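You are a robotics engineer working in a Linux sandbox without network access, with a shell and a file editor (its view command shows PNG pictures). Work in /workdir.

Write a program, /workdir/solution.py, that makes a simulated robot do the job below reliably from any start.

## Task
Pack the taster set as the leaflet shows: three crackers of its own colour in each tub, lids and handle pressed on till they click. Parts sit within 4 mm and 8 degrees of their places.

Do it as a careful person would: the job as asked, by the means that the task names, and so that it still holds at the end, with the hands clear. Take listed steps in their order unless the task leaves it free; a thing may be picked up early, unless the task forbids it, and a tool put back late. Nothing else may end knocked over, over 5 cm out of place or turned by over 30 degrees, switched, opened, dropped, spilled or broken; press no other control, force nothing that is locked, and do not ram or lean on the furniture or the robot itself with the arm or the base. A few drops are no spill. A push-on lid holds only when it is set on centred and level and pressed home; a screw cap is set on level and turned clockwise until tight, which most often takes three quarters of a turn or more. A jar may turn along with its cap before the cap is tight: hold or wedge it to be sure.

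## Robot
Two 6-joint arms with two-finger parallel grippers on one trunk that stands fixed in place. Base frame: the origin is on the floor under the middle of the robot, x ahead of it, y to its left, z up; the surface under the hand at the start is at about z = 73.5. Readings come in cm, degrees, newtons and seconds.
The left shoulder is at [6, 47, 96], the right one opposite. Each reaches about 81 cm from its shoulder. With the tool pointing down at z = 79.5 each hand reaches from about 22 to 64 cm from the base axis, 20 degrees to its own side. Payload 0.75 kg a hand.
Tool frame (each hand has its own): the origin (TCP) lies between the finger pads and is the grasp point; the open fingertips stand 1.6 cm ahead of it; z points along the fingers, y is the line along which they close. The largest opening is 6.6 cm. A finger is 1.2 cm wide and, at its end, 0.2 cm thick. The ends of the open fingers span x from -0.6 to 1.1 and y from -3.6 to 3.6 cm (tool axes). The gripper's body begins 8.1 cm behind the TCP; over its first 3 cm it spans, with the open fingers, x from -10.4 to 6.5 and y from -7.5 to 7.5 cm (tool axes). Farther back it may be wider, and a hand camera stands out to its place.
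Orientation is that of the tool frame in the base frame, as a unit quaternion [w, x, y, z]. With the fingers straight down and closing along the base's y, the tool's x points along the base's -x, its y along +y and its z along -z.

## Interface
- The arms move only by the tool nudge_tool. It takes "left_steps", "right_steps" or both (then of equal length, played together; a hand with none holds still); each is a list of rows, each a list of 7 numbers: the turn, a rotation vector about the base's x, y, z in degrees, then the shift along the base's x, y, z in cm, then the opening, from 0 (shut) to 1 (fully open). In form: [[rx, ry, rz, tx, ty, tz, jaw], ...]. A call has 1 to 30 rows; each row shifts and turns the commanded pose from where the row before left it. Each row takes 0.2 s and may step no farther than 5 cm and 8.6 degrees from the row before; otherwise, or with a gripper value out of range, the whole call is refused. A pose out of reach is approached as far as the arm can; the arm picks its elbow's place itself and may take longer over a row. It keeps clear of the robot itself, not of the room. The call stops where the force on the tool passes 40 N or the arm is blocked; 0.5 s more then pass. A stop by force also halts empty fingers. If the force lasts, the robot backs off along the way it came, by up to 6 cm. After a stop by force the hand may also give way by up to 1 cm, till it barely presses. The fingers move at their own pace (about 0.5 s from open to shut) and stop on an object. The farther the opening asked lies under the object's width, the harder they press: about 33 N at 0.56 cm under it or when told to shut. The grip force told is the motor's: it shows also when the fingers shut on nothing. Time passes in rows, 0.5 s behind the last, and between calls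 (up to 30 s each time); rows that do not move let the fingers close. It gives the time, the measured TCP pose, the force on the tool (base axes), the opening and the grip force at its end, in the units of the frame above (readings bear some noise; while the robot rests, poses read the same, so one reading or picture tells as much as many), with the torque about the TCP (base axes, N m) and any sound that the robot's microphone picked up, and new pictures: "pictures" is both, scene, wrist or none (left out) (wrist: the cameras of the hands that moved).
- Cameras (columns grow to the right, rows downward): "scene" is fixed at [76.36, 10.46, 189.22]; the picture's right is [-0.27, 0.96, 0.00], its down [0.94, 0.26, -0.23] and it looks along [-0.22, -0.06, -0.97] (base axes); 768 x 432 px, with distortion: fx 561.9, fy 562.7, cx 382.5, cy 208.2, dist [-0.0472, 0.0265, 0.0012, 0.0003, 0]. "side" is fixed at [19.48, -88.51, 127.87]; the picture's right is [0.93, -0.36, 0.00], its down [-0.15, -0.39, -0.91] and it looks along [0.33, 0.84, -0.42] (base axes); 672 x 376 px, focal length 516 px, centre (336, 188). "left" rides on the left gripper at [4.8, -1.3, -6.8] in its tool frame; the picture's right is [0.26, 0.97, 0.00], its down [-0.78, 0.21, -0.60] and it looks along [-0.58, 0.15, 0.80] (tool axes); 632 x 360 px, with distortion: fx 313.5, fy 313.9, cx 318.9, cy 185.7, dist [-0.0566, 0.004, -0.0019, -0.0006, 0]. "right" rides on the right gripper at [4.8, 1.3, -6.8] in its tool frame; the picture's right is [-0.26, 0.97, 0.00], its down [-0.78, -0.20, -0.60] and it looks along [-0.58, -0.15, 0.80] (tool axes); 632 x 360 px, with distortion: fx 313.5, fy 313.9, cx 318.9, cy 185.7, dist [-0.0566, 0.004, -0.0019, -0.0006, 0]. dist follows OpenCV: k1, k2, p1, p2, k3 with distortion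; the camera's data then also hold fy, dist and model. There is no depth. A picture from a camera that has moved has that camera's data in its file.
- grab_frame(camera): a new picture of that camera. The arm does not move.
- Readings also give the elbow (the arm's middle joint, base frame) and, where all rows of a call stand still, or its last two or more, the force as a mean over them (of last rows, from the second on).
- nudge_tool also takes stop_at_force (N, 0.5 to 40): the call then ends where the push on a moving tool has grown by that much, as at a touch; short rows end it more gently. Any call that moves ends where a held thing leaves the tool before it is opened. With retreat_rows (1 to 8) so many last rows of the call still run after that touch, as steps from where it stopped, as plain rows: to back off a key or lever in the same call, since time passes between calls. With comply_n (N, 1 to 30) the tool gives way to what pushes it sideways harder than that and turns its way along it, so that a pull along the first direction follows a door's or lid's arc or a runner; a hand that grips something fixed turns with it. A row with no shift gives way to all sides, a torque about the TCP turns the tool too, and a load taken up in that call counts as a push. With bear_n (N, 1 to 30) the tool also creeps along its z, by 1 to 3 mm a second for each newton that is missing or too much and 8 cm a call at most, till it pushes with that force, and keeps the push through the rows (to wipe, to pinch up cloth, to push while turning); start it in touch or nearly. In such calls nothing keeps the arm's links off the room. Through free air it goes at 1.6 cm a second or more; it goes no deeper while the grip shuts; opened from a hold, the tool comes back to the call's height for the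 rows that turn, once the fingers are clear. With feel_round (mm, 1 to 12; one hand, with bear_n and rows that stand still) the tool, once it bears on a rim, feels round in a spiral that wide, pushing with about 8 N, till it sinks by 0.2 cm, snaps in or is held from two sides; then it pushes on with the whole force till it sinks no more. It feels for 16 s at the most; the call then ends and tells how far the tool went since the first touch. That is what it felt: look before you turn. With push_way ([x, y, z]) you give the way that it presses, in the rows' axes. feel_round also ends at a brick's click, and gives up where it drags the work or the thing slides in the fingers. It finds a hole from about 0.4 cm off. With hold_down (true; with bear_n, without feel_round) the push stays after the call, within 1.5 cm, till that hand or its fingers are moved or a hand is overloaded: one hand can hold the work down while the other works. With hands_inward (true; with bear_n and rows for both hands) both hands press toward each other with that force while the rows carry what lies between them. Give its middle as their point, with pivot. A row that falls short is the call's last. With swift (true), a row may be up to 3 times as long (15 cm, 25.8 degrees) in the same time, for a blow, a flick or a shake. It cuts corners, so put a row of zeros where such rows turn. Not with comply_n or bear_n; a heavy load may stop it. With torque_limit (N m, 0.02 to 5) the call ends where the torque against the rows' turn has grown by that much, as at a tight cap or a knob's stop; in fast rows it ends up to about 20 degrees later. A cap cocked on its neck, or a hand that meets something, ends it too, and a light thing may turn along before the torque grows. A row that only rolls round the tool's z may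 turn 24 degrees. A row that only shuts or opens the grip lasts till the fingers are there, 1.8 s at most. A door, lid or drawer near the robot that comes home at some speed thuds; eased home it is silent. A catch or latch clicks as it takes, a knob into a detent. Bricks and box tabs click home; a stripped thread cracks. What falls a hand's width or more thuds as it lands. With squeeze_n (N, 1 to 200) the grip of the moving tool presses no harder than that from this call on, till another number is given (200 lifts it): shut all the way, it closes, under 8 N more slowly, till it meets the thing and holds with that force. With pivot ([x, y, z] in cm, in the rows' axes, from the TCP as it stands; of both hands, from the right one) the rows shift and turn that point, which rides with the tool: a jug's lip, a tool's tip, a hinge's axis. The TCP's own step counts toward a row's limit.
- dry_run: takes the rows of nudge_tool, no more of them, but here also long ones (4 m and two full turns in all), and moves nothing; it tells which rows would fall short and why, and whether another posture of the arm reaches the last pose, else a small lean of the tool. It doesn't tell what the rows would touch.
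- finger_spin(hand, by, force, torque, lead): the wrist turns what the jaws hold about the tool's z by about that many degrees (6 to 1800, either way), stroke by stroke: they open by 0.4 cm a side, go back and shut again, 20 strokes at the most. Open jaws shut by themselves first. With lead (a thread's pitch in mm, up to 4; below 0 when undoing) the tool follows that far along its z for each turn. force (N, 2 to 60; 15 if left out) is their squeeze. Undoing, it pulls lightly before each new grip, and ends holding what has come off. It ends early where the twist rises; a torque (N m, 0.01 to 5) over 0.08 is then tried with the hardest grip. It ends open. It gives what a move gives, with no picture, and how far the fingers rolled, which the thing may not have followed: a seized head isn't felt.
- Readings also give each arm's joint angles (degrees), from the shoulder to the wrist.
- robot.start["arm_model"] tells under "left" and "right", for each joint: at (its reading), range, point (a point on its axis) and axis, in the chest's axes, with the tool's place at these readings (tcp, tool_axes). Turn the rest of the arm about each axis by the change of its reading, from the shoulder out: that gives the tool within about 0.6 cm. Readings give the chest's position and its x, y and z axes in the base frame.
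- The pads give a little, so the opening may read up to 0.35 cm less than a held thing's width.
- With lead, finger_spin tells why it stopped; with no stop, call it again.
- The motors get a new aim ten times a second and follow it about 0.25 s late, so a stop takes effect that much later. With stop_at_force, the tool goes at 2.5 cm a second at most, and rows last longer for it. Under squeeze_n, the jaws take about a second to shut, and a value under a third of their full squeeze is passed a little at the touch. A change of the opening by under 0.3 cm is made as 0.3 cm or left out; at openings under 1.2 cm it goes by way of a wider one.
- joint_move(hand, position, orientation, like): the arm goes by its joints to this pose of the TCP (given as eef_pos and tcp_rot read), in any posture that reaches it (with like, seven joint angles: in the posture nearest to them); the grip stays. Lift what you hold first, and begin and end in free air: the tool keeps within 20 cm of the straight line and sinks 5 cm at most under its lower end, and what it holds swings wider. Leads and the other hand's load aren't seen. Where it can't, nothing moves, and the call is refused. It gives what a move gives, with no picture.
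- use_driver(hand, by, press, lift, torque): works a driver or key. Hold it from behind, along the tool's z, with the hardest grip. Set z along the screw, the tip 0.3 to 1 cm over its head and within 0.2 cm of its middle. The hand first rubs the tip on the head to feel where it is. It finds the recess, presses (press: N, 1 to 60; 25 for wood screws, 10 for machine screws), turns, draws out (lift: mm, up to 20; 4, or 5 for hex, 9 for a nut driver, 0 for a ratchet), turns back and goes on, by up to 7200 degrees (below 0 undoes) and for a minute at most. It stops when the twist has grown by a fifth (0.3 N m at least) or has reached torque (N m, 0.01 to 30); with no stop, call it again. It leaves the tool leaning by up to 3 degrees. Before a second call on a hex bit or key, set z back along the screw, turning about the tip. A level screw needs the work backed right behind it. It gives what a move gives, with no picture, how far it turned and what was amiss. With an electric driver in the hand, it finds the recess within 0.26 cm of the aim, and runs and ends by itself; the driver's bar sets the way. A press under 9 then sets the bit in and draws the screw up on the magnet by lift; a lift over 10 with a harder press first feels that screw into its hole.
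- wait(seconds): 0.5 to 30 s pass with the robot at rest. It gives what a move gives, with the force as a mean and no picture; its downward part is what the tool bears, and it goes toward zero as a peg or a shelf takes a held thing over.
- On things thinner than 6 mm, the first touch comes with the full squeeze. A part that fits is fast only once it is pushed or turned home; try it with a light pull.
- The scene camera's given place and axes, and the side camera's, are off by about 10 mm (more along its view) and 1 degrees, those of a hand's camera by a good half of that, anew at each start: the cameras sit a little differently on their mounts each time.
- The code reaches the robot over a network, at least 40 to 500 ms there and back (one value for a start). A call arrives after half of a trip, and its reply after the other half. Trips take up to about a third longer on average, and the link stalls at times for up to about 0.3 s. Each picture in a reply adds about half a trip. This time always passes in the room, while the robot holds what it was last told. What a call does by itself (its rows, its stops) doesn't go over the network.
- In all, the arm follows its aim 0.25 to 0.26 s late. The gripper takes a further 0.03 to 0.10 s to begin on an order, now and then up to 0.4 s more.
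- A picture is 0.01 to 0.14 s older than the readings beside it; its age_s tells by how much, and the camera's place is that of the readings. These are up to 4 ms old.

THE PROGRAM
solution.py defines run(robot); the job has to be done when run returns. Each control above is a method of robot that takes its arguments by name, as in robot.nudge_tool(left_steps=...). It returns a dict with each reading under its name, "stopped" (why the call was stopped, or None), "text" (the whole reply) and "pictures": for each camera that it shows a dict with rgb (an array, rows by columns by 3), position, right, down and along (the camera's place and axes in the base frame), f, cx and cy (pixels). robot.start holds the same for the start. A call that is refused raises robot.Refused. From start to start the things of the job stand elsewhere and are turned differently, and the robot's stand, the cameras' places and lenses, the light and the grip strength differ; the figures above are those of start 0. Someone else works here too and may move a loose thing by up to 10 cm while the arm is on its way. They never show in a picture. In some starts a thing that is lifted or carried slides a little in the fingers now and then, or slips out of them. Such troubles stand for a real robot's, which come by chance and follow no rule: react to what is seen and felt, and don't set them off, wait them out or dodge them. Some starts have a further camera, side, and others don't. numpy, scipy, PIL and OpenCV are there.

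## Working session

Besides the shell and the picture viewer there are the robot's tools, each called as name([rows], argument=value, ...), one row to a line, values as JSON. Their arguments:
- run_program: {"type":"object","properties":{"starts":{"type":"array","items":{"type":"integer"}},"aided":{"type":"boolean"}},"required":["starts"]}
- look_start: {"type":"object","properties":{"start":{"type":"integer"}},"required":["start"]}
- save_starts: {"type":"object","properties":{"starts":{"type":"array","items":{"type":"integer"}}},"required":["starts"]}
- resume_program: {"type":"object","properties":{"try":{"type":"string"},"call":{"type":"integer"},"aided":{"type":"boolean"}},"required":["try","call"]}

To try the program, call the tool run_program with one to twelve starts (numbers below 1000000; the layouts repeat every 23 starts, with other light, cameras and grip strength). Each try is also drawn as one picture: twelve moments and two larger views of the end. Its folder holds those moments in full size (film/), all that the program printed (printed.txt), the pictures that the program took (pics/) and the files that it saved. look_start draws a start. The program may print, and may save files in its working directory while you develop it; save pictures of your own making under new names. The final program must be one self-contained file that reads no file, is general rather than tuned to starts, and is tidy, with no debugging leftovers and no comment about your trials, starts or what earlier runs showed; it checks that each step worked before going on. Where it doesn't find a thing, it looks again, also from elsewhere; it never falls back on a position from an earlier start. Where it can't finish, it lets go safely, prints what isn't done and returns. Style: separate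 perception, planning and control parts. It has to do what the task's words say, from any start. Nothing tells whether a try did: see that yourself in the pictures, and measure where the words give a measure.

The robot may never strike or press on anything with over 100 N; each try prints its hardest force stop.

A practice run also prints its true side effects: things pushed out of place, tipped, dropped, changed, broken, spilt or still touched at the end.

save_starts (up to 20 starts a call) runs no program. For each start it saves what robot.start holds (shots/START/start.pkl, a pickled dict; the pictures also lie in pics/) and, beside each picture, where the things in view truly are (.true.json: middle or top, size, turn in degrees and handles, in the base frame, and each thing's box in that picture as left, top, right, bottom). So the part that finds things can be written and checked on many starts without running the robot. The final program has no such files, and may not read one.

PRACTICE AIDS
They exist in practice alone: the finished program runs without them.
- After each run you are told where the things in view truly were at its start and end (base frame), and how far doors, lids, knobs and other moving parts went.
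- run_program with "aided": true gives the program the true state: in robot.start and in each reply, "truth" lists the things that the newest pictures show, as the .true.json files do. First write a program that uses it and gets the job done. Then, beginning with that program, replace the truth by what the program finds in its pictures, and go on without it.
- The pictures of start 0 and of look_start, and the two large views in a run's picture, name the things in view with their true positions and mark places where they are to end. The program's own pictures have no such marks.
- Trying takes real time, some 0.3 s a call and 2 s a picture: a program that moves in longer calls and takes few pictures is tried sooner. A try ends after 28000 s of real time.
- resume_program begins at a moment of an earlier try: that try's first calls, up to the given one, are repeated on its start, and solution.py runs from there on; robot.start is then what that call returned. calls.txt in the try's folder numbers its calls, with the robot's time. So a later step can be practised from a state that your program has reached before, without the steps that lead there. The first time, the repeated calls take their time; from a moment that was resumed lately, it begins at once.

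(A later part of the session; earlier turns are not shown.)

run_program(starts=[11661,20011,31337,42424,53535,64646,75757,86868,97979,123456,234567,345678], aided=true)

```text
start 11661: the program ran to its end; ended at 775 s after 413 calls; force stops 1, the hardest at 40 N; side effects: none; picture: runs/031_start11661/film.png
truly, at the start (base frame, cm): pink tub carrier middle [59.4, 6.0, 74.7], turned 86.0 degrees; green taster tub middle [62.2, -13.9, 77.1], turned 137.0 degrees; green wheel cracker middle [51.0, 42.8, 74.7], turned -126.0 degrees; green wheel cracker middle [58.2, 32.0, 74.7], turned 147.0 degrees; green wheel cracker middle [61.0, 49.7, 74.7], turned -81.0 degrees; orange taster tub middle [52.6, -31.6, 77.1], turned 73.0 degrees; orange wheel cracker middle [52.9, 31.5, 74.7], turned -90.0 degrees; orange wheel cracker middle [55.7, 48.9, 74.7], turned 93.0 degrees; orange wheel cracker middle [62.8, 38.6, 74.7], turned 77.0 degrees; red taster tub middle [38.0, -17.9, 77.1], turned 106.0 degrees; red wheel cracker middle [50.2, 47.8, 74.7], turned 90.0 degrees; red wheel cracker middle [57.3, 38.0, 74.7], turned -8.0 degrees; red wheel cracker middle [61.8, 43.9, 74.7], turned 179.0 degrees; green taster lid middle [72.2, -38.8, 74.1], turned -146.0 degrees; orange taster lid middle [46.1, -12.7, 74.1], turned -84.0 degrees; red taster lid middle [63.5, -26.7, 74.1], turned 80.0 degrees
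truly, at the end (base frame, cm): pink tub carrier middle [28.8, 2.9, 74.7], turned 89.0 degrees; green taster tub middle [28.7, -4.2, 77.8], turned -168.0 degrees; green wheel cracker middle [29.2, -4.2, 75.4], turned -145.0 degrees; green wheel cracker middle [28.1, -3.9, 77.1], turned -5.0 degrees; orange taster tub middle [28.7, 2.9, 77.8], turned 119.0 degrees; orange wheel cracker middle [29.1, 3.3, 75.4], turned -138.0 degrees; orange wheel cracker middle [29.0, 3.8, 78.5], turned 18.0 degrees; orange wheel cracker middle [28.5, 2.4, 77.1], turned -40.0 degrees; red taster tub middle [29.0, 10.1, 77.8], turned 131.0 degrees; red wheel cracker middle [29.3, 9.8, 75.4], turned 32.0 degrees; red wheel cracker middle [28.3, 10.1, 77.1], turned 81.0 degrees; green taster lid middle [28.7, -4.2, 81.2], turned -50.0 degrees; orange taster lid middle [28.7, 2.9, 81.2], turned -59.0 degrees; red taster lid middle [29.0, 10.1, 81.2], turned 128.0 degrees; pink carrier handle middle [28.8, 2.9, 80.2], turned -91.0 degrees; white wheel cracker middle [51.6, 36.8, 74.7], turned 52.0 degrees
[37] !! stopped in row 5 (left hand): the force on the tool passed its limit at 40 N (the readings are from after the stop); the c
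[37] Packing the red tub: stopped in row 5 (left hand): the force on the tool passed its limit at 40 N (the readings are from afte
[413] The taster set is packed.
[413] real s 787 cpu 40

start 20011: the program ran to its end; ended at 1033 s after 443 calls; force stops 0; side effects: none; picture: runs/031_start20011/film.png
truly, at the start (base frame, cm): pink tub carrier middle [44.7, 6.6, 74.7], turned -6.0 degrees; green taster tub middle [71.8, -32.3, 77.1], turned -70.0 degrees; green wheel cracker middle [52.6, 35.9, 74.7], turned -120.0 degrees; green wheel cracker middle [60.8, 25.9, 74.7], turned 152.0 degrees; green wheel cracker middle [61.9, 43.7, 74.7], turned -76.0 degrees; orange taster tub middle [47.3, -19.3, 77.1], turned 60.0 degrees; orange wheel cracker middle [55.6, 24.8, 74.7], turned -84.0 degrees; orange wheel cracker middle [56.7, 42.5, 74.7], turned 98.0 degrees; orange wheel cracker middle [64.7, 32.9, 74.7], turned 82.0 degrees; red taster tub middle [57.4, -24.8, 77.1], turned 146.0 degrees; red wheel cracker middle [51.3, 40.8, 74.7], turned 96.0 degrees; red wheel cracker middle [59.3, 31.7, 74.7], turned -2.0 degrees; red wheel cracker middle [63.2, 38.0, 74.7], turned -175.0 degrees; green taster lid middle [57.3, -41.8, 74.1], turned -29.0 degrees; orange taster lid middle [66.6, -21.1, 74.1], turned -121.0 degrees; red taster lid middle [54.9, -6.4, 74.1], turned 90.0 degrees
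truly, at the end (base frame, cm): pink tub carrier middle [28.5, 2.7, 74.7], turned -90.0 degrees; green taster tub middle [28.5, 9.8, 77.8], turned -2.0 degrees; green wheel cracker middle [28.1, 9.3, 77.1], turned -158.0 degrees; green wheel cracker middle [28.6, 10.3, 75.4], turned 58.0 degrees; green wheel cracker middle [29.1, 10.4, 78.5], turned -105.0 degrees; orange taster tub middle [28.3, 2.8, 77.8], turned 90.0 degrees; orange wheel cracker middle [28.8, 2.9, 75.4], turned -126.0 degrees; orange wheel cracker middle [27.7, 2.8, 77.1], turned -114.0 degrees; orange wheel cracker middle [29.2, 2.7, 78.5], turned 64.0 degrees; red taster tub middle [28.4, -4.5, 77.8], turned -179.0 degrees; red wheel cracker middle [28.7, -5.0, 75.4], turned 9.0 degrees; red wheel cracker middle [27.7, -3.8, 77.3], turned -107.0 degrees; red wheel cracker middle [29.0, -5.0, 77.6], turned 50.0 degrees; green taster lid middle [28.5, 9.8, 81.2], turned 33.0 degrees; orange taster lid middle [28.3, 2.8, 81.2], turned -78.0 degrees; red taster lid middle [28.4, -4.5, 81.2], turned 112.0 degrees
[360] Packing the pink handle: the left hand does not get to its place.
[381] Packing the pink handle: the handle is not in its stand.
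[402] Packing the pink handle: the handle is not in its stand.
[423] Packing the pink handle: the handle is not in its stand.
[443] Not done. Not packed: pink handle.
[443] real s 937 cpu 45

start 31337: the program ran to its end; ended at 776 s after 396 calls; force stops 0; side effects: none; picture: runs/031_start31337/film.png
truly, at the start (base frame, cm): pink tub carrier middle [44.2, -5.1, 74.7], turned -6.0 degrees; green taster tub middle [50.5, -23.5, 77.1], turned -12.0 degrees; green wheel cracker middle [42.0, 24.9, 74.7], turned -137.0 degrees; green wheel cracker middle [46.9, 13.0, 74.7], turned 135.0 degrees; green wheel cracker middle [53.1, 29.7, 74.7], turned -93.0 degrees; orange taster tub middle [34.5, -30.5, 77.1], turned -106.0 degrees; orange wheel cracker middle [41.6, 13.5, 74.7], turned -101.0 degrees; orange wheel cracker middle [47.8, 30.0, 74.7], turned 81.0 degrees; orange wheel cracker middle [52.7, 18.5, 74.7], turned 65.0 degrees; red taster tub middle [72.8, -30.5, 77.1], turned -22.0 degrees; red wheel cracker middle [42.2, 30.0, 74.7], turned 79.0 degrees; red wheel cracker middle [47.2, 19.0, 74.7], turned -19.0 degrees; red wheel cracker middle [52.8, 23.9, 74.7], turned 168.0 degrees; green taster lid middle [50.4, -36.5, 74.1], turned 166.0 degrees; orange taster lid middle [60.4, -18.1, 74.1], turned 45.0 degrees; red taster lid middle [62.6, -30.7, 74.1], turned -55.0 degrees
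truly, at the end (base frame, cm): pink tub carrier middle [29.0, 2.6, 74.7], turned 90.0 degrees; green taster tub middle [29.1, -4.6, 77.8], turned 22.0 degrees; green wheel cracker middle [29.1, -5.4, 77.0], turned 177.0 degrees; green wheel cracker middle [29.0, -4.0, 75.4], turned 116.0 degrees; green wheel cracker middle [28.7, -3.8, 78.5], turned -140.0 degrees; orange taster tub middle [29.0, 2.6, 77.8], turned -73.0 degrees; orange wheel cracker middle [28.9, 2.7, 75.4], turned -121.0 degrees; orange wheel cracker middle [28.9, 1.8, 78.6], turned 29.0 degrees; orange wheel cracker middle [29.3, 3.2, 77.1], turned 59.0 degrees; red taster tub middle [29.1, 9.9, 77.8], turned 43.0 degrees; red wheel cracker middle [28.7, 9.4, 78.7], turned 43.0 degrees; red wheel cracker middle [28.8, 9.5, 75.4], turned -21.0 degrees; red wheel cracker middle [29.7, 10.1, 77.1], turned 149.0 degrees; green taster lid middle [29.1, -4.6, 81.2], turned -147.0 degrees; orange taster lid middle [29.0, 2.6, 81.2], turned 81.0 degrees; red taster lid middle [29.1, 9.9, 81.2], turned -3.0 degrees
[396] The taster set is packed.
[396] real s 775 cpu 36

start 42424: the program ran to its end; ended at 718 s after 384 calls; force stops 0; side effects: none; picture: runs/031_start42424/film.png
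truly, at the start (base frame, cm): pink tub carrier middle [54.8, -3.5, 74.7], turned -84.0 degrees; green taster tub middle [35.3, -21.6, 77.1], turned -74.0 degrees; green wheel cracker middle [41.3, 29.0, 74.7], turned -130.0 degrees; green wheel cracker middle [47.7, 17.7, 74.7], turned 142.0 degrees; green wheel cracker middle [51.8, 35.1, 74.7], turned -86.0 degrees; orange taster tub middle [50.1, -41.8, 77.1], turned 57.0 degrees; orange wheel cracker middle [42.3, 17.5, 74.7], turned -94.0 degrees; orange wheel cracker middle [46.5, 34.8, 74.7], turned 89.0 degrees; orange wheel cracker middle [52.7, 23.9, 74.7], turned 72.0 degrees; red taster tub middle [40.9, -8.6, 77.1], turned 153.0 degrees; red wheel cracker middle [40.8, 34.0, 74.7], turned 86.0 degrees; red wheel cracker middle [47.2, 23.7, 74.7], turned -12.0 degrees; red wheel cracker middle [52.1, 29.3, 74.7], turned 175.0 degrees; green taster lid middle [61.2, -40.7, 74.1], turned -93.0 degrees; orange taster lid middle [73.7, -29.4, 74.1], turned -171.0 degrees; red taster lid middle [55.3, -28.4, 74.1], turned -123.0 degrees
truly, at the end (base frame, cm): pink tub carrier middle [29.4, 3.3, 74.7], turned -90.0 degrees; green taster tub middle [29.5, 10.5, 77.8], turned -59.0 degrees; green wheel cracker middle [29.0, 10.7, 77.1], turned -92.0 degrees; green wheel cracker middle [29.9, 10.3, 75.4], turned 113.0 degrees; green wheel cracker middle [30.3, 10.1, 78.5], turned -122.0 degrees; orange taster tub middle [29.4, 3.1, 77.8], turned 118.0 degrees; orange wheel cracker middle [29.4, 3.3, 75.4], turned -114.0 degrees; orange wheel cracker middle [29.3, 2.5, 78.7], turned 40.0 degrees; orange wheel cracker middle [29.4, 3.6, 77.1], turned 59.0 degrees; red taster tub middle [29.5, -3.9,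 77.8], turned 166.0 degrees; red wheel cracker middle [30.1, -3.4, 78.3], turned 20.0 degrees; red wheel cracker middle [29.8, -3.2, 75.8], turned -47.0 degrees; red wheel cracker middle [29.1, -4.7, 77.3], turned 169.0 degrees; green taster lid middle [29.5, 10.5, 81.2], turned -43.0 degrees; orange taster lid middle [29.4, 3.1, 81.2], turned -72.0 degrees; red taster lid middle [29.5, -3.9, 81.2], turned -82.0 degrees
[261] !! MOVED green taster lid [61.2, -40.7, 74.1] -93.0 [58.7, -41.8, 74.1] -94.0 0
[262] !! MOVED green taster lid [58.7, -41.8, 74.1] -94.0 [56.2, -42.9, 74.1] -95.0 0
[384] The taster set is packed.
[384] real s 730 cpu 31

start 53535: the program ran to its end; ended at 708 s after 375 calls; force stops 0; side effects: none; picture: runs/031_start53535/film.png
truly, at the start (base frame, cm): pink tub carrier middle [54.8, -1.2, 74.7], turned -89.0 degrees; green taster tub middle [70.9, -30.8, 77.1], turned 28.0 degrees; green wheel cracker middle [53.1, 38.5, 74.7], turned -138.0 degrees; green wheel cracker middle [57.9, 26.5, 74.7], turned 134.0 degrees; green wheel cracker middle [64.3, 43.2, 74.7], turned -93.0 degrees; orange taster tub middle [66.5, -19.8, 77.1], turned 37.0 degrees; orange wheel cracker middle [52.5, 27.1, 74.7], turned -102.0 degrees; orange wheel cracker middle [59.0, 43.6, 74.7], turned 81.0 degrees; orange wheel cracker middle [63.7, 32.0, 74.7], turned 65.0 degrees; red taster tub middle [57.8, -21.8, 77.1], turned -107.0 degrees; red wheel cracker middle [53.3, 43.6, 74.7], turned 78.0 degrees; red wheel cracker middle [58.2, 32.5, 74.7], turned -20.0 degrees; red wheel cracker middle [63.9, 37.3, 74.7], turned 167.0 degrees; green taster lid middle [51.6, -30.8, 74.1], turned 21.0 degrees; orange taster lid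 middle [43.2, -0.9, 74.1], turned 32.0 degrees; red taster lid middle [44.8, -20.5, 74.1], turned -32.0 degrees
truly, at the end (base frame, cm): pink tub carrier middle [30.2, 5.1, 74.7], turned -91.0 degrees; green taster tub middle [30.4, 12.4, 77.8], turned 83.0 degrees; green wheel cracker middle [29.9, 12.5, 75.4], turned -85.0 degrees; green wheel cracker middle [30.9, 12.6, 77.1], turned 88.0 degrees; green wheel cracker middle [29.5, 12.2, 78.5], turned -144.0 degrees; orange taster tub middle [30.2, 5.1, 77.8], turned 75.0 degrees; orange wheel cracker middle [30.2, 5.6, 75.4], turned -124.0 degrees; orange wheel cracker middle [30.0, 4.5, 77.1], turned 27.0 degrees; orange wheel cracker middle [30.7, 5.7, 78.6], turned 2.0 degrees; red taster tub middle [30.1, -2.1, 77.8], turned -72.0 degrees; red wheel cracker middle [30.6, -1.8, 75.4], turned 15.0 degrees; red wheel cracker middle [29.7, -2.6, 77.1], turned -112.0 degrees; red wheel cracker middle [30.7, -1.4, 78.5], turned 127.0 degrees; green taster lid middle [30.4, 12.4, 81.2], turned 96.0 degrees; orange taster lid middle [30.2, 5.1, 81.2], turned 58.0 degrees; red taster lid middle [30.1, -2.1, 81.2], turned -5.0 degrees
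[264] !! SLID green lid [-0.07  0.    0.02 -0.01 -6.   -0.03]
[312] !! SLID red lid [-0.97 -0.22  0.5  -0.05 10.11 -0.01]
[313] !! SLID red lid [ 0.97  0.23 -0.51 -0.22 -9.91  0.02]
[369] Checking the set: the handle is not to be seen.
[375] The taster set is packed.
[375] real s 736 cpu 38

start 64646: the program ran to its end; ended at 731 s after 380 calls; force stops 0; side effects: none; picture: runs/031_start64646/film.png
truly, at the start (base frame, cm): pink tub carrier middle [52.8, 0.4, 74.7], turned -102.0 degrees; green taster tub middle [59.0, -36.1, 77.1], turned 113.0 degrees; green wheel cracker middle [44.8, 34.2, 74.7], turned -133.0 degrees; green wheel cracker middle [50.6, 22.7, 74.7], turned 139.0 degrees; green wheel cracker middle [55.6, 39.9, 74.7], turned -88.0 degrees; orange taster tub middle [41.3, -39.0, 77.1], turned -119.0 degrees; orange wheel cracker middle [45.3, 22.8, 74.7], turned -97.0 degrees; orange wheel cracker middle [50.3, 39.8, 74.7], turned 86.0 degrees; orange wheel cracker middle [56.0, 28.7, 74.7], turned 70.0 degrees; red taster tub middle [34.6, -13.9, 77.1], turned -13.0 degrees; red wheel cracker middle [44.6, 39.3, 74.7], turned 83.0 degrees; red wheel cracker middle [50.4, 28.7, 74.7], turned -15.0 degrees; red wheel cracker middle [55.6, 34.0, 74.7], turned 172.0 degrees; green taster lid middle [70.9, -38.7, 74.1], turned 1.0 degrees; orange taster lid middle [57.3, -19.7, 74.1], turned -112.0 degrees; red taster lid middle [70.6, -29.7, 74.1], turned 100.0 degrees
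truly, at the end (base frame, cm): pink tub carrier middle [31.0, 5.9, 74.7], turned -90.0 degrees; green taster tub middle [31.0, 12.9, 77.8], turned 158.0 degrees; green wheel cracker middle [31.6, 12.5, 77.6], turned -149.0 degrees; green wheel cracker middle [31.2, 12.5, 75.4], turned 123.0 degrees; green wheel cracker middle [30.3, 13.7, 77.5], turned -131.0 degrees; orange taster tub middle [31.0, 5.8, 77.8], turned -72.0 degrees; orange wheel cracker middle [31.8, 5.5, 76.0], turned -104.0 degrees; orange wheel cracker middle [30.6, 5.3, 78.1], turned 31.0 degrees; orange wheel cracker middle [30.2, 6.2, 76.1], turned 45.0 degrees; red taster tub middle [31.0, -1.2, 77.8], turned 0.0 degrees; red wheel cracker middle [30.7, -1.5, 77.1], turned 85.0 degrees; red wheel cracker middle [30.5, -1.5, 78.7], turned -50.0 degrees; red wheel cracker middle [30.7, -0.8, 75.4], turned 160.0 degrees; green taster lid middle [31.0, 12.9, 81.2], turned 56.0 degrees; orange taster lid middle [31.0, 5.8, 81.2], turned -74.0 degrees; red taster lid middle [31.0, -1.2, 81.2], turned 170.0 degrees
[60] !! MOVED orange taster tub [41.3, -39.0, 77.1] -119.0 [44.3, -32.3, 77.1] -117.0 0
[380] The taster set is packed.
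[380] real s 743 cpu 32

start 75757: the program ran to its end; ended at 698 s after 359 calls; force stops 0; side effects: none; picture: runs/031_start75757/film.png
truly, at the start (base frame, cm): pink tub carrier middle [44.1, 14.0, 74.7], turned 3.0 degrees; green taster tub middle [58.4, -24.0, 77.1], turned -174.0 degrees; green wheel cracker middle [42.9, 36.8, 74.7], turned -107.0 degrees; green wheel cracker middle [53.3, 29.0, 74.7], turned 166.0 degrees; green wheel cracker middle [50.1, 46.7, 74.7], turned -62.0 degrees; orange taster tub middle [42.0, -14.0, 77.1], turned -119.0 degrees; orange wheel cracker middle [48.4, 26.8, 74.7], turned -70.0 degrees; orange wheel cracker middle [45.3, 44.2, 74.7], turned 112.0 degrees; orange wheel cracker middle [55.4, 36.8, 74.7], turned 96.0 degrees; red taster tub middle [51.8, -1.6, 77.1], turned -155.0 degrees; red wheel cracker middle [40.5, 41.3, 74.7], turned 109.0 degrees; red wheel cracker middle [50.4, 34.4, 74.7], turned 12.0 degrees; red wheel cracker middle [52.7, 41.4, 74.7], turned -162.0 degrees; green taster lid middle [70.7, -41.1, 74.1], turned 80.0 degrees; orange taster lid middle [48.4, -37.8, 74.1], turned 150.0 degrees; red taster lid middle [74.7, -30.0, 74.1], turned -64.0 degrees
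truly, at the end (base frame, cm): pink tub carrier middle [29.1, 2.7, 74.7], turned -90.0 degrees; green taster tub middle [29.3, 9.9, 77.8], turned -117.0 degrees; green wheel cracker middle [29.7, 10.8, 77.3], turned 172.0 degrees; green wheel cracker middle [29.1, 9.4, 75.4], turned 95.0 degrees; green wheel cracker middle [29.2, 9.0, 77.6], turned 156.0 degrees; orange taster tub middle [29.2, 2.7, 77.8], turned -96.0 degrees; orange wheel cracker middle [29.2, 2.6, 75.4], turned -106.0 degrees; orange wheel cracker middle [29.2, 3.8, 79.0], turned 6.0 degrees; orange wheel cracker middle [29.5, 2.2, 77.1], turned 64.0 degrees; red taster tub middle [29.0, -4.3, 77.8], turned -127.0 degrees; red wheel cracker middle [29.6, -3.8, 78.5], turned 45.0 degrees; red wheel cracker middle [29.4, -4.0, 75.4], turned -33.0 degrees; red wheel cracker middle [28.6, -4.8, 77.1], turned 148.0 degrees; green taster lid middle [29.3, 9.9, 81.2], turned 143.0 degrees; orange taster lid middle [29.2, 2.7, 81.2], turned -158.0 degrees; red taster lid middle [29.0, -4.3, 81.2], turned 56.0 degrees
[359] The taster set is packed.
[359] real s 720 cpu 32

start 86868: the program ran to its end; ended at 698 s after 380 calls; force stops 0; side effects: none; picture: runs/031_start86868/film.png
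truly, at the start (base frame, cm): pink tub carrier middle [42.5, 10.6, 74.7], turned 129.0 degrees; green taster tub middle [46.9, -40.7, 77.1], turned -33.0 degrees; green wheel cracker middle [49.2, 43.9, 74.7], turned -117.0 degrees; green wheel cracker middle [58.0, 34.4, 74.7], turned 155.0 degrees; green wheel cracker middle [58.1, 52.3, 74.7], turned -73.0 degrees; orange taster tub middle [68.5, -22.7, 77.1], turned -55.0 degrees; orange wheel cracker middle [52.8, 33.0, 74.7], turned -81.0 degrees; orange wheel cracker middle [53.0, 50.8, 74.7], turned 102.0 degrees; orange wheel cracker middle [61.5, 41.6, 74.7], turned 85.0 degrees; red taster tub middle [51.4, -13.9, 77.1], turned -127.0 degrees; red wheel cracker middle [47.7, 48.8, 74.7], turned 99.0 degrees; red wheel cracker middle [56.1, 40.2, 74.7], turned 1.0 degrees; red wheel cracker middle [59.7, 46.7, 74.7], turned -172.0 degrees; green taster lid middle [59.2, -26.4, 74.1], turned 122.0 degrees; orange taster lid middle [63.5, -7.0, 74.1], turned -74.0 degrees; red taster lid middle [32.7, -27.1, 74.1], turned 110.0 degrees
truly, at the end (base frame, cm): pink tub carrier middle [28.3, 2.9, 74.7], turned 89.0 degrees; green taster tub middle [28.2, -4.3, 77.8], turned 27.0 degrees; green wheel cracker middle [27.7, -4.2, 75.4], turned -134.0 degrees; green wheel cracker middle [28.7, -4.6, 77.1], turned 128.0 degrees; green wheel cracker middle [27.4, -4.0, 78.5], turned -144.0 degrees; orange taster tub middle [28.2, 3.0, 77.8], turned 11.0 degrees; orange wheel cracker middle [28.5, 2.6, 75.4], turned -124.0 degrees; orange wheel cracker middle [27.8, 3.4, 77.1], turned 18.0 degrees; orange wheel cracker middle [28.7, 2.3, 78.5], turned 46.0 degrees; red taster tub middle [28.4, 10.1, 77.8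], turned -102.0 degrees; red wheel cracker middle [28.6, 10.7, 77.1], turned 51.0 degrees; red wheel cracker middle [28.1, 9.7, 75.4], turned 43.0 degrees; red wheel cracker middle [28.2, 9.3, 78.5], turned 134.0 degrees; green taster lid middle [28.2, -4.3, 81.2], turned 164.0 degrees; orange taster lid middle [28.2, 3.0, 81.2], turned 23.0 degrees; red taster lid middle [28.4, 10.1, 81.2], turned 81.0 degrees
[380] The taster set is packed.
[380] real s 734 cpu 36

start 97979: the program ran to its end; ended at 677 s after 380 calls; force stops 0; side effects: none; picture: runs/031_start97979/film.png
truly, at the start (base frame, cm): pink tub carrier middle [46.8, 8.3, 74.7], turned 165.0 degrees; green taster tub middle [55.2, -28.5, 77.1], turned 59.0 degrees; green wheel cracker middle [47.7, 35.0, 74.7], turned -137.0 degrees; green wheel cracker middle [52.8, 23.1, 74.7], turned 136.0 degrees; green wheel cracker middle [58.9, 39.9, 74.7], turned -92.0 degrees; orange taster tub middle [38.0, -24.5, 77.1], turned 130.0 degrees; orange wheel cracker middle [47.5, 23.5, 74.7], turned -101.0 degrees; orange wheel cracker middle [53.6, 40.1, 74.7], turned 82.0 degrees; orange wheel cracker middle [58.5, 28.7, 74.7], turned 66.0 degrees; red taster tub middle [40.7, -9.8, 77.1], turned 27.0 degrees; red wheel cracker middle [47.9, 40.1, 74.7], turned 79.0 degrees; red wheel cracker middle [53.0, 29.1, 74.7], turned -19.0 degrees; red wheel cracker middle [58.6, 34.0, 74.7], turned 168.0 degrees; green taster lid middle [52.9, -5.9, 74.1], turned -102.0 degrees; orange taster lid middle [57.4, -14.7, 74.1], turned 104.0 degrees; red taster lid middle [73.4, -37.9, 74.1], turned 82.0 degrees
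truly, at the end (base frame, cm): pink tub carrier middle [29.1, 2.9, 74.7], turned 90.0 degrees; green taster tub middle [29.2, -4.3, 77.8], turned 102.0 degrees; green wheel cracker middle [28.8, -4.8, 77.1], turned 72.0 degrees; green wheel cracker middle [29.6, -4.0, 75.4], turned 104.0 degrees; green wheel cracker middle [29.8, -3.7, 78.5], turned -162.0 degrees; orange taster tub middle [29.1, 2.9, 77.8], turned 160.0 degrees; orange wheel cracker middle [28.9, 2.1, 75.8], turned -131.0 degrees; orange wheel cracker middle [28.9, 2.2, 78.2], turned 11.0 degrees; orange wheel cracker middle [29.2, 3.7, 76.5], turned 47.0 degrees; red taster tub middle [29.1, 10.1, 77.8], turned 61.0 degrees; red wheel cracker middle [28.7, 9.6, 78.7], turned 25.0 degrees; red wheel cracker middle [28.6, 10.2, 75.4], turned -53.0 degrees; red wheel cracker middle [29.7, 10.2, 77.1], turned 113.0 degrees; green taster lid middle [29.2, -4.3, 81.2], turned -82.0 degrees; orange taster lid middle [29.1, 2.9, 81.2], turned 137.0 degrees; red taster lid middle [29.1, 10.1, 81.2], turned 143.0 degrees
[26] !! MOVED pink tub carrier [46.8, 8.3, 74.7] 165.0 [41.5, 9.2, 74.7] 164.0 0
[27] !! MOVED pink tub carrier [41.5, 9.2, 74.7] 164.0 [38.1, 9.8, 74.7] 164.0 0
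[380] The taster set is packed.
[380] real s 723 cpu 36

start 123456: the program ran to its end; ended at 752 s after 368 calls; force stops 0; side effects: none; picture: runs/031_start123456/film.png
truly, at the start (base frame, cm): pink tub carrier middle [45.3, 3.0, 74.7], turned 178.0 degrees; green taster tub middle [42.6, -25.7, 77.1], turned 43.0 degrees; green wheel cracker middle [44.6, 33.2, 74.7], turned -163.0 degrees; green wheel cracker middle [43.8, 20.2, 74.7], turned 109.0 degrees; green wheel cracker middle [56.7, 32.6, 74.7], turned -119.0 degrees; orange taster tub middle [50.4, -37.4, 77.1], turned -163.0 degrees; orange wheel cracker middle [39.2, 23.0, 74.7], turned -127.0 degrees; orange wheel cracker middle [52.1, 35.2, 74.7], turned 56.0 degrees; orange wheel cracker middle [51.4, 22.7, 74.7], turned 39.0 degrees; red taster tub middle [54.5, -26.7, 77.1], turned 42.0 degrees; red wheel cracker middle [47.0, 37.7, 74.7], turned 53.0 degrees; red wheel cracker middle [46.7, 25.6, 74.7], turned -45.0 degrees; red wheel cracker middle [53.8, 27.5, 74.7], turned 142.0 degrees; green taster lid middle [69.8, -39.4, 74.1], turned 50.0 degrees; orange taster lid middle [68.8, -17.4, 74.1], turned 1.0 degrees; red taster lid middle [45.6, -9.9, 74.1], turned -35.0 degrees
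truly, at the end (base frame, cm): pink tub carrier middle [28.9, 2.8, 74.7], turned 90.0 degrees; green taster tub middle [29.0, -4.3, 77.8], turned 76.0 degrees; green wheel cracker middle [28.5, -4.3, 77.1], turned 100.0 degrees; green wheel cracker middle [29.0, -4.4, 75.4], turned 79.0 degrees; green wheel cracker middle [28.9, -4.4, 78.7], turned -169.0 degrees; orange taster tub middle [28.9, 2.8, 77.8], turned -109.0 degrees; orange wheel cracker middle [29.3, 3.1, 75.4], turned 4.0 degrees; orange wheel cracker middle [29.5, 3.4, 78.5], turned 7.0 degrees; orange wheel cracker middle [28.4, 2.4, 77.1], turned 66.0 degrees; red taster tub middle [28.9, 10.0, 77.8], turned 87.0 degrees; red wheel cracker middle [28.4, 9.7, 78.1], turned 19.0 degrees; red wheel cracker middle [29.6, 9.5, 76.0], turned -135.0 degrees; red wheel cracker middle [28.2, 10.6, 76.0], turned 62.0 degrees; green taster lid middle [29.0, -4.3, 81.2], turned 105.0 degrees; orange taster lid middle [28.9, 2.8, 81.2], turned 66.0 degrees; red taster lid middle [28.9, 10.0, 81.2], turned -11.0 degrees
[368] The taster set is packed.
[368] real s 767 cpu 39

start 234567: the program ran to its end; ended at 716 s after 382 calls; force stops 0; side effects: none; picture: runs/031_start234567/film.png
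truly, at the start (base frame, cm): pink tub carrier middle [48.0, 7.0, 74.7], turned 166.0 degrees; green taster tub middle [48.0, -27.0, 77.1], turned -109.0 degrees; green wheel cracker middle [54.2, 40.5, 74.7], turned -139.0 degrees; green wheel cracker middle [58.7, 28.4, 74.7], turned 133.0 degrees; green wheel cracker middle [65.5, 44.9, 74.7], turned -95.0 degrees; orange taster tub middle [49.3, -42.6, 77.1], turned -132.0 degrees; orange wheel cracker middle [53.4, 29.0, 74.7], turned -103.0 degrees; orange wheel cracker middle [60.2, 45.4, 74.7], turned 80.0 degrees; orange wheel cracker middle [64.7, 33.8, 74.7], turned 63.0 degrees; red taster tub middle [45.2, -11.8, 77.1], turned 145.0 degrees; red wheel cracker middle [54.5, 45.6, 74.7], turned 77.0 degrees; red wheel cracker middle [59.2, 34.4, 74.7], turned -21.0 degrees; red wheel cracker middle [64.9, 39.1, 74.7], turned 166.0 degrees; green taster lid middle [71.9, -32.0, 74.1], turned 122.0 degrees; orange taster lid middle [57.4, -6.8, 74.1], turned 162.0 degrees; red taster lid middle [66.3, -18.7, 74.1], turned -160.0 degrees
truly, at the end (base frame, cm): pink tub carrier middle [28.7, 2.3, 74.7], turned 89.0 degrees; green taster tub middle [28.7, -4.8, 77.8], turned -68.0 degrees; green wheel cracker middle [28.3, -4.8, 77.1], turned -149.0 degrees; green wheel cracker middle [28.8, -4.8, 75.4], turned 75.0 degrees; green wheel cracker middle [28.8, -5.0, 78.7], turned -159.0 degrees; orange taster tub middle [28.7, 2.4, 77.8], turned -76.0 degrees; orange wheel cracker middle [29.1, 2.6, 75.4], turned -140.0 degrees; orange wheel cracker middle [29.4, 2.9, 78.5], turned 16.0 degrees; orange wheel cracker middle [27.9, 2.1, 77.0], turned -81.0 degrees; red taster tub middle [28.9, 9.6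, 77.8], turned 173.0 degrees; red wheel cracker middle [28.7, 9.6, 78.7], turned 20.0 degrees; red wheel cracker middle [28.5, 9.9, 75.4], turned -66.0 degrees; red wheel cracker middle [29.2, 9.2, 77.1], turned 126.0 degrees; green taster lid middle [28.7, -4.8, 81.2], turned -118.0 degrees; orange taster lid middle [28.7, 2.4, 81.2], turned -172.0 degrees; red taster lid middle [28.9, 9.6, 81.2], turned -126.0 degrees
[257] !! MOVED red taster lid [66.3, -18.7, 74.1] -160.0 [60.7, -16.8, 74.1] -161.0 0
[258] !! MOVED red taster lid [60.7, -16.8, 74.1] -161.0 [57.6, -15.8, 74.1] -162.0 0
[382] The taster set is packed.
[382] real s 744 cpu 32

start 345678: the program ran to its end; ended at 776 s after 375 calls; force stops 0; side effects: none; picture: runs/031_start345678/film.png
truly, at the start (base frame, cm): pink tub carrier middle [44.2, -5.1, 74.7], turned -6.0 degrees; green taster tub middle [50.5, -23.5, 77.1], turned -12.0 degrees; green wheel cracker middle [42.0, 24.9, 74.7], turned -137.0 degrees; green wheel cracker middle [46.9, 13.0, 74.7], turned 135.0 degrees; green wheel cracker middle [53.1, 29.7, 74.7], turned -93.0 degrees; orange taster tub middle [34.5, -30.5, 77.1], turned -106.0 degrees; orange wheel cracker middle [41.6, 13.5, 74.7], turned -101.0 degrees; orange wheel cracker middle [47.8, 30.0, 74.7], turned 81.0 degrees; orange wheel cracker middle [52.7, 18.5, 74.7], turned 65.0 degrees; red taster tub middle [72.8, -30.5, 77.1], turned -22.0 degrees; red wheel cracker middle [42.2, 30.0, 74.7], turned 79.0 degrees; red wheel cracker middle [47.2, 19.0, 74.7], turned -19.0 degrees; red wheel cracker middle [52.8, 23.9, 74.7], turned 168.0 degrees; green taster lid middle [50.4, -36.5, 74.1], turned 166.0 degrees; orange taster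 lid middle [60.4, -18.1, 74.1], turned 45.0 degrees; red taster lid middle [62.6, -30.7, 74.1], turned -55.0 degrees
truly, at the end (base frame, cm): pink tub carrier middle [27.5, 2.7, 74.7], turned 89.0 degrees; green taster tub middle [27.6, -4.5, 77.8], turned 22.0 degrees; green wheel cracker middle [28.1, -3.7, 76.0], turned 139.0 degrees; green wheel cracker middle [28.0, -5.0, 78.1], turned 111.0 degrees; green wheel cracker middle [27.0, -5.2, 76.0], turned -68.0 degrees; orange taster tub middle [27.5, 2.6, 77.8], turned -69.0 degrees; orange wheel cracker middle [27.0, 2.5, 75.4], turned -142.0 degrees; orange wheel cracker middle [26.7, 2.4, 78.4], turned 41.0 degrees; red taster tub middle [27.5, 9.9, 77.8], turned 57.0 degrees; red wheel cracker middle [27.8, 9.0, 78.5], turned 39.0 degrees; red wheel cracker middle [27.3, 10.4, 77.1], turned -50.0 degrees; red wheel cracker middle [27.6, 9.7, 75.4], turned 152.0 degrees; green taster lid middle [27.6, -4.5, 81.2], turned -145.0 degrees; orange taster lid middle [27.5, 2.6, 81.2], turned 83.0 degrees; red taster lid middle [27.5, 9.9, 81.2], turned -2.0 degrees; pink carrier handle middle [27.5, 2.7, 80.2], turned -91.0 degrees
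[375] The taster set is packed.
[375] real s 772 cpu 40
```

```bash
cd /workdir && sed -n '/CHECKPOINT pink handle/,$p' runs/031_start20011/dbg.txt | cut -c1-220 | head -30; echo; sed -n 1,40p runs/031_start11661/dbg.txt | cut -c1-260 | sed -n 13,30p; echo; grep -n -B4 -A4 "SLID" runs/031_start53535/dbg.txt | cut -c1-200; tail -22 runs/031_start53535/dbg.txt | cut -c1-200
```

```text
[348] CHECKPOINT pink handle
[348]   plan left cost 0.6 lean 40 az 6>-9
[351]   handle True [ 0.18 -0.13 -0.13 -0.    0.   -0.76] (263 0.78) T?
[351]   plan left cost 0.6 lean 40 az 5>-9
[360] Packing the pink handle: the left hand does not get to its place.
[378]   carrier [-0.07 -0.19 -0.02 -0.54 -0.18 -0.29] (153 0.96) Terr [ 0.23 -0.09 -0.02] tilt 0
[378] stock  stand (array([66. ,  1.2]), 96)
[378]   IN []
[378] CHECKPOINT pink handle
[378]   plan left cost 0.6 lean 40 az 6>-9
[381]   handle False [ 2.61  0.04 -0.08 -0.    0.    2.44] (148 0.43) T?
[381] Packing the pink handle: the handle is not in its stand.
[399]   carrier [-0.13 -0.15 -0.02 -0.41 -0.29  0.1 ] (153 0.98) Terr [ 0.17 -0.05 -0.02] tilt 0
[399] stock  stand (array([66. ,  1.2]), 96)
[399]   IN []
[399] CHECKPOINT pink handle
[399]   plan left cost 0.6 lean 40 az 6>-9
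[402]   handle False [ 2.33  0.43 -0.1  -0.    0.    1.88] (150 0.43) T?
[402] Packing the pink handle: the handle is not in its stand.
[420]   carrier [-0.14 -0.19 -0.07 -0.47 -0.02 -0.03] (154 0.97) Terr [ 0.16 -0.09 -0.07] tilt 0
[420] stock  stand (array([66. ,  1.2]), 96)
[420]   IN []
[420] CHECKPOINT pink handle
[420]   plan left cost 0.6 lean 40 az 6>-9
[423]   handle False [ 2.29  0.42 -0.06 -0.    0.    2.03] (146 0.42) T?
[423] Packing the pink handle: the handle is not in its stand.
[441]   carrier [-0.11 -0.17 -0.06 -0.49 -0.05  0.04] (153 0.97) Terr [ 0.19 -0.07 -0.06] tilt 0
[441] stock  stand (array([66. ,  1.2]), 96)
[441]   IN []
[443] Not done. Not packed: pink handle.

[24] stock green tub ([62.7, -13.4], 0.8); orange tub ([53.4, -31.2], 0.8); red tub ([38.6, -17.5], 0.7); green cracker ([50.8, 43.3], 0.6); orange cracker ([52.7, 32.1], 0.6); red cracker ([57.1, 38.7], 0.7); green cracker ([58.1, 32.7], 0.7); orange cracker 
[24] CHECKPOINT red tub
[24]   plan left cost 5.5 lean 25 az 4>31
[24]   plan left cost 5.5 lean 25 az 4>31
[26]   carrier [ 0.02  0.08  0.09 -0.05 -0.36  0.06] (123 0.50) Terr [0.34 0.65 0.09] tilt 0
[29]   carrier [ 0.03  0.02  0.08  0.09 -1.19  0.03] (72 0.41) Terr [0.37 0.67 0.08] tilt 0
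[36]   grip 5.71 23.3 at [ 0.01  0.01  0.03  0.06  0.09 -0.3 ]
[37] !! stopped in row 5 (left hand): the force on the tool passed its limit at 40 N (the readings are from after the stop); the commanded pose is now the measured one None
[37] Packing the red tub: stopped in row 5 (left hand): the force on the tool passed its limit at 40 N (the readings are from after the stop).
[44]   let go pink carrier [50.79  6.17 73.48] F [-11.0, 11.4, 8.8] w 5.71
[63]   carrier [-0.06  0.06 -0.12 -0.02 -0.03 -2.16] (342 0.98) Terr [ 0.24  0.46 -0.12] tilt 0
[63]   seated green tub [ 0.39 -0.03  0.01 -0.    0.22 -0.  ] False (20 0.11) Terr [-11.09  12.7    0.71] tilt 0
[63]   seated green tub [ 0.22  0.06  0.   -0.03  0.07  0.  ] False (17 0.13) Terr [-11.26  12.79   0.7 ] tilt 0
[63]   seated orange tub [ 0.78 -0.19  0.01  0.09  0.36  0.  ] False (16 0.09) Terr [-1.08 37.47  0.71] tilt 0
[63]   seated orange tub [-0.04 -0.01 -0.   -0.09  0.03 -0.  ] False (23 0.13) Terr [-1.9  37.65  0.7 ] tilt 0
[63]   seated red tub [ 0.64 -0.01  0.01 -0.05  0.34 -0.  ] False (12 0.10) Terr [13.4  31.18  0.71] tilt 0
[63]   seated red tub [-0.31  0.21 -0.   -0.11 -0.02 -0.  ] False (30 0.17) Terr [12.45 31.4   0.7 ] tilt 0
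[63] stock green tub ([62.8, -13.3], 0.9); orange tub ([53.4, -31.2], 0.8); red tub ([38.6, -17.5], 0.7); green cracker ([50.8, 43.4], 0.6); orange cracker ([52.8, 32.1], 0.6); red cracker ([49.9, 48.4], 0.7); green cracker ([58.1, 32.7], 0.7); orange cracker 

171-[258]   seated green tub [ 0.25 -0.03  0.    0.02  0.16 -0.  ] False (19 0.18) Terr [0.98 0.54 0.  ] tilt 0
172-[259]   held [-0.    0.    0.01 -0.08 -0.07  0.04] (58 0.98) Terr [0.77 0.82 0.91] tilt 11
173-[259]   seated green tub [ 0.08  0.26 -0.04 -0.5  -0.46  0.  ] True (136 0.99) Terr [ 0.81  0.83 -0.04] tilt 0
174-[264]   held [-0.07  0.    0.02 -0.01 -6.   -0.03] (59 1.00) Terr [0.66 0.58 0.29] tilt 6
175:[264] !! SLID green lid [-0.07  0.    0.02 -0.01 -6.   -0.03]
176-[266]      press [0.09 0.09 0.3 ] [-2.6, -5.3, 8.9] 
177-[266]      press [0.06 0.11 0.29] [-0.7, -1.1, -1.9] 
178-[266]   let go green lid [31.04 13.46 80.88] F [-0.7, -1.1, -1.9] w 5.68
179-[268]   on tub green lid [-0.1  -0.31 -0.    0.46 -0.51  0.01] True (54 0.75) Terr [ 0.56  0.48 -0.12] tilt 0
--
204-[306]   grip 5.72 12.2 at [ 0.11 -0.05 -0.1   0.07 -0.42 -0.17]
205-[307]   held [ 0.01  0.01  0.02  0.36 -1.29  0.  ] (59 0.98) Terr [0.71 0.53 0.12] tilt 1
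206-[307]   seated red tub [-0.12  0.01 -0.02 -0.07 -0.34  0.  ] True (110 0.96) Terr [ 0.71  0.52 -0.02] tilt 0
207-[312]   held [-0.97 -0.22  0.5  -0.05 10.11 -0.01] (43 0.67) Terr [ 1.4   1.16 -0.46] tilt 1
208:[312] !! SLID red lid [-0.97 -0.22  0.5  -0.05 10.11 -0.01]
209-[313]   held [ 0.97  0.23 -0.51 -0.22 -9.91  0.02] (59 0.98) Terr [0.68 0.61 0.67] tilt 9
210:[313] !! SLID red lid [ 0.97  0.23 -0.51 -0.22 -9.91  0.02]
211-[313]   seated red tub [-0.11 -0.03 -0.02 -0.4  -0.4  -0.  ] True (124 0.98) Terr [ 0.72  0.48 -0.02] tilt 0
212-[314]   held [-0.   -0.01  0.02  0.22 -0.37  0.  ] (59 0.98) Terr [0.73 0.59 0.07] tilt 0
213-[314]   seated red tub [-0.09 -0.02 -0.   -0.13 -0.4  -0.  ] True (106 0.92) Terr [ 0.75  0.49 -0.  ] tilt 0
214-[318]   held [ 0.01  0.01 -0.05 -0.21  1.43 -0.02] (47 0.80) Terr [0.65 0.46 0.14] tilt 1
[342]   held [-0.07 -0.18 -0.14 -0.05 -0.82  0.36] (161 0.86) T?
[348]   grip 1.48 33.1 at [ 0.11 -0.05 -0.1   0.07 -0.42 -0.17]
[348]   let go pink handle [ 41.54 -16.07  76.99] F [-1.0, 0.2, 2.5] w 0.86
[357]   carrier [ 0.04 -0.08 -0.07  0.    0.33  0.34] (132 0.94) Terr [ 0.73  0.46 -0.07] tilt 0
[357]   held [ 0.08  0.09  0.14 -0.57 -0.18  0.61] (353 0.72) T?
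[363]      press [-0.05 -0.03  0.07] [0.1, 1.0, 6.3] 
[363]      press [-0.07  0.08  0.05] [1.6, 3.4, 9.7] 
[363]      press [-0.07 -0.04 -0.02] [-0.9, -2.3, 15.0] snap
[363]      press [-0.11 -0.01 -0.05] [5.4, 10.3, -2.1] 
[363]   let go pink handle [30.82  5.64 74.11] F [5.4, 10.3, -2.1] w 1.48
[365]   IN []
[369]   on tub green lid [-0.04  0.03  0.03 -0.14 -0.91 -0.  ] True (51 0.77) Terr [0.5  0.52 0.05] tilt 0
[369]   on tub orange lid [-0.18 -0.    0.03 -0.76 -0.62 -0.  ] True (39 0.54) Terr [0.55 0.56 0.05] tilt 0
[369]   on tub red lid [-0.08  0.03 -0.03 -0.09 -0.55  0.  ] True (45 0.63) Terr [ 0.74  0.56 -0.01] tilt 0
[369]   handle False [-0.07  0.03 -0.23 -0.   -0.    0.02] (205 0.52) T?
[369] Checking the set: the handle is not to be seen.
[373]   on tub green lid [-0.05  0.03  0.02  0.2  -0.89  0.  ] True (50 0.77) Terr [0.48 0.52 0.04] tilt 0
[373]   on tub orange lid [-0.2  -0.01  0.   -0.61 -0.66 -0.  ] True (39 0.54) Terr [0.53 0.55 0.02] tilt 0
[373]   on tub red lid [-0.13  0.06 -0.02 -0.35 -0.65  0.  ] True (45 0.62) Terr [ 0.7   0.59 -0.  ] tilt 0
[373]   handle True [-0.09  0.03 -0.16 -0.   -0.   -0.09] (241 0.63) T?
[375] The taster set is packed.
[375] real s 736 cpu 38
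```

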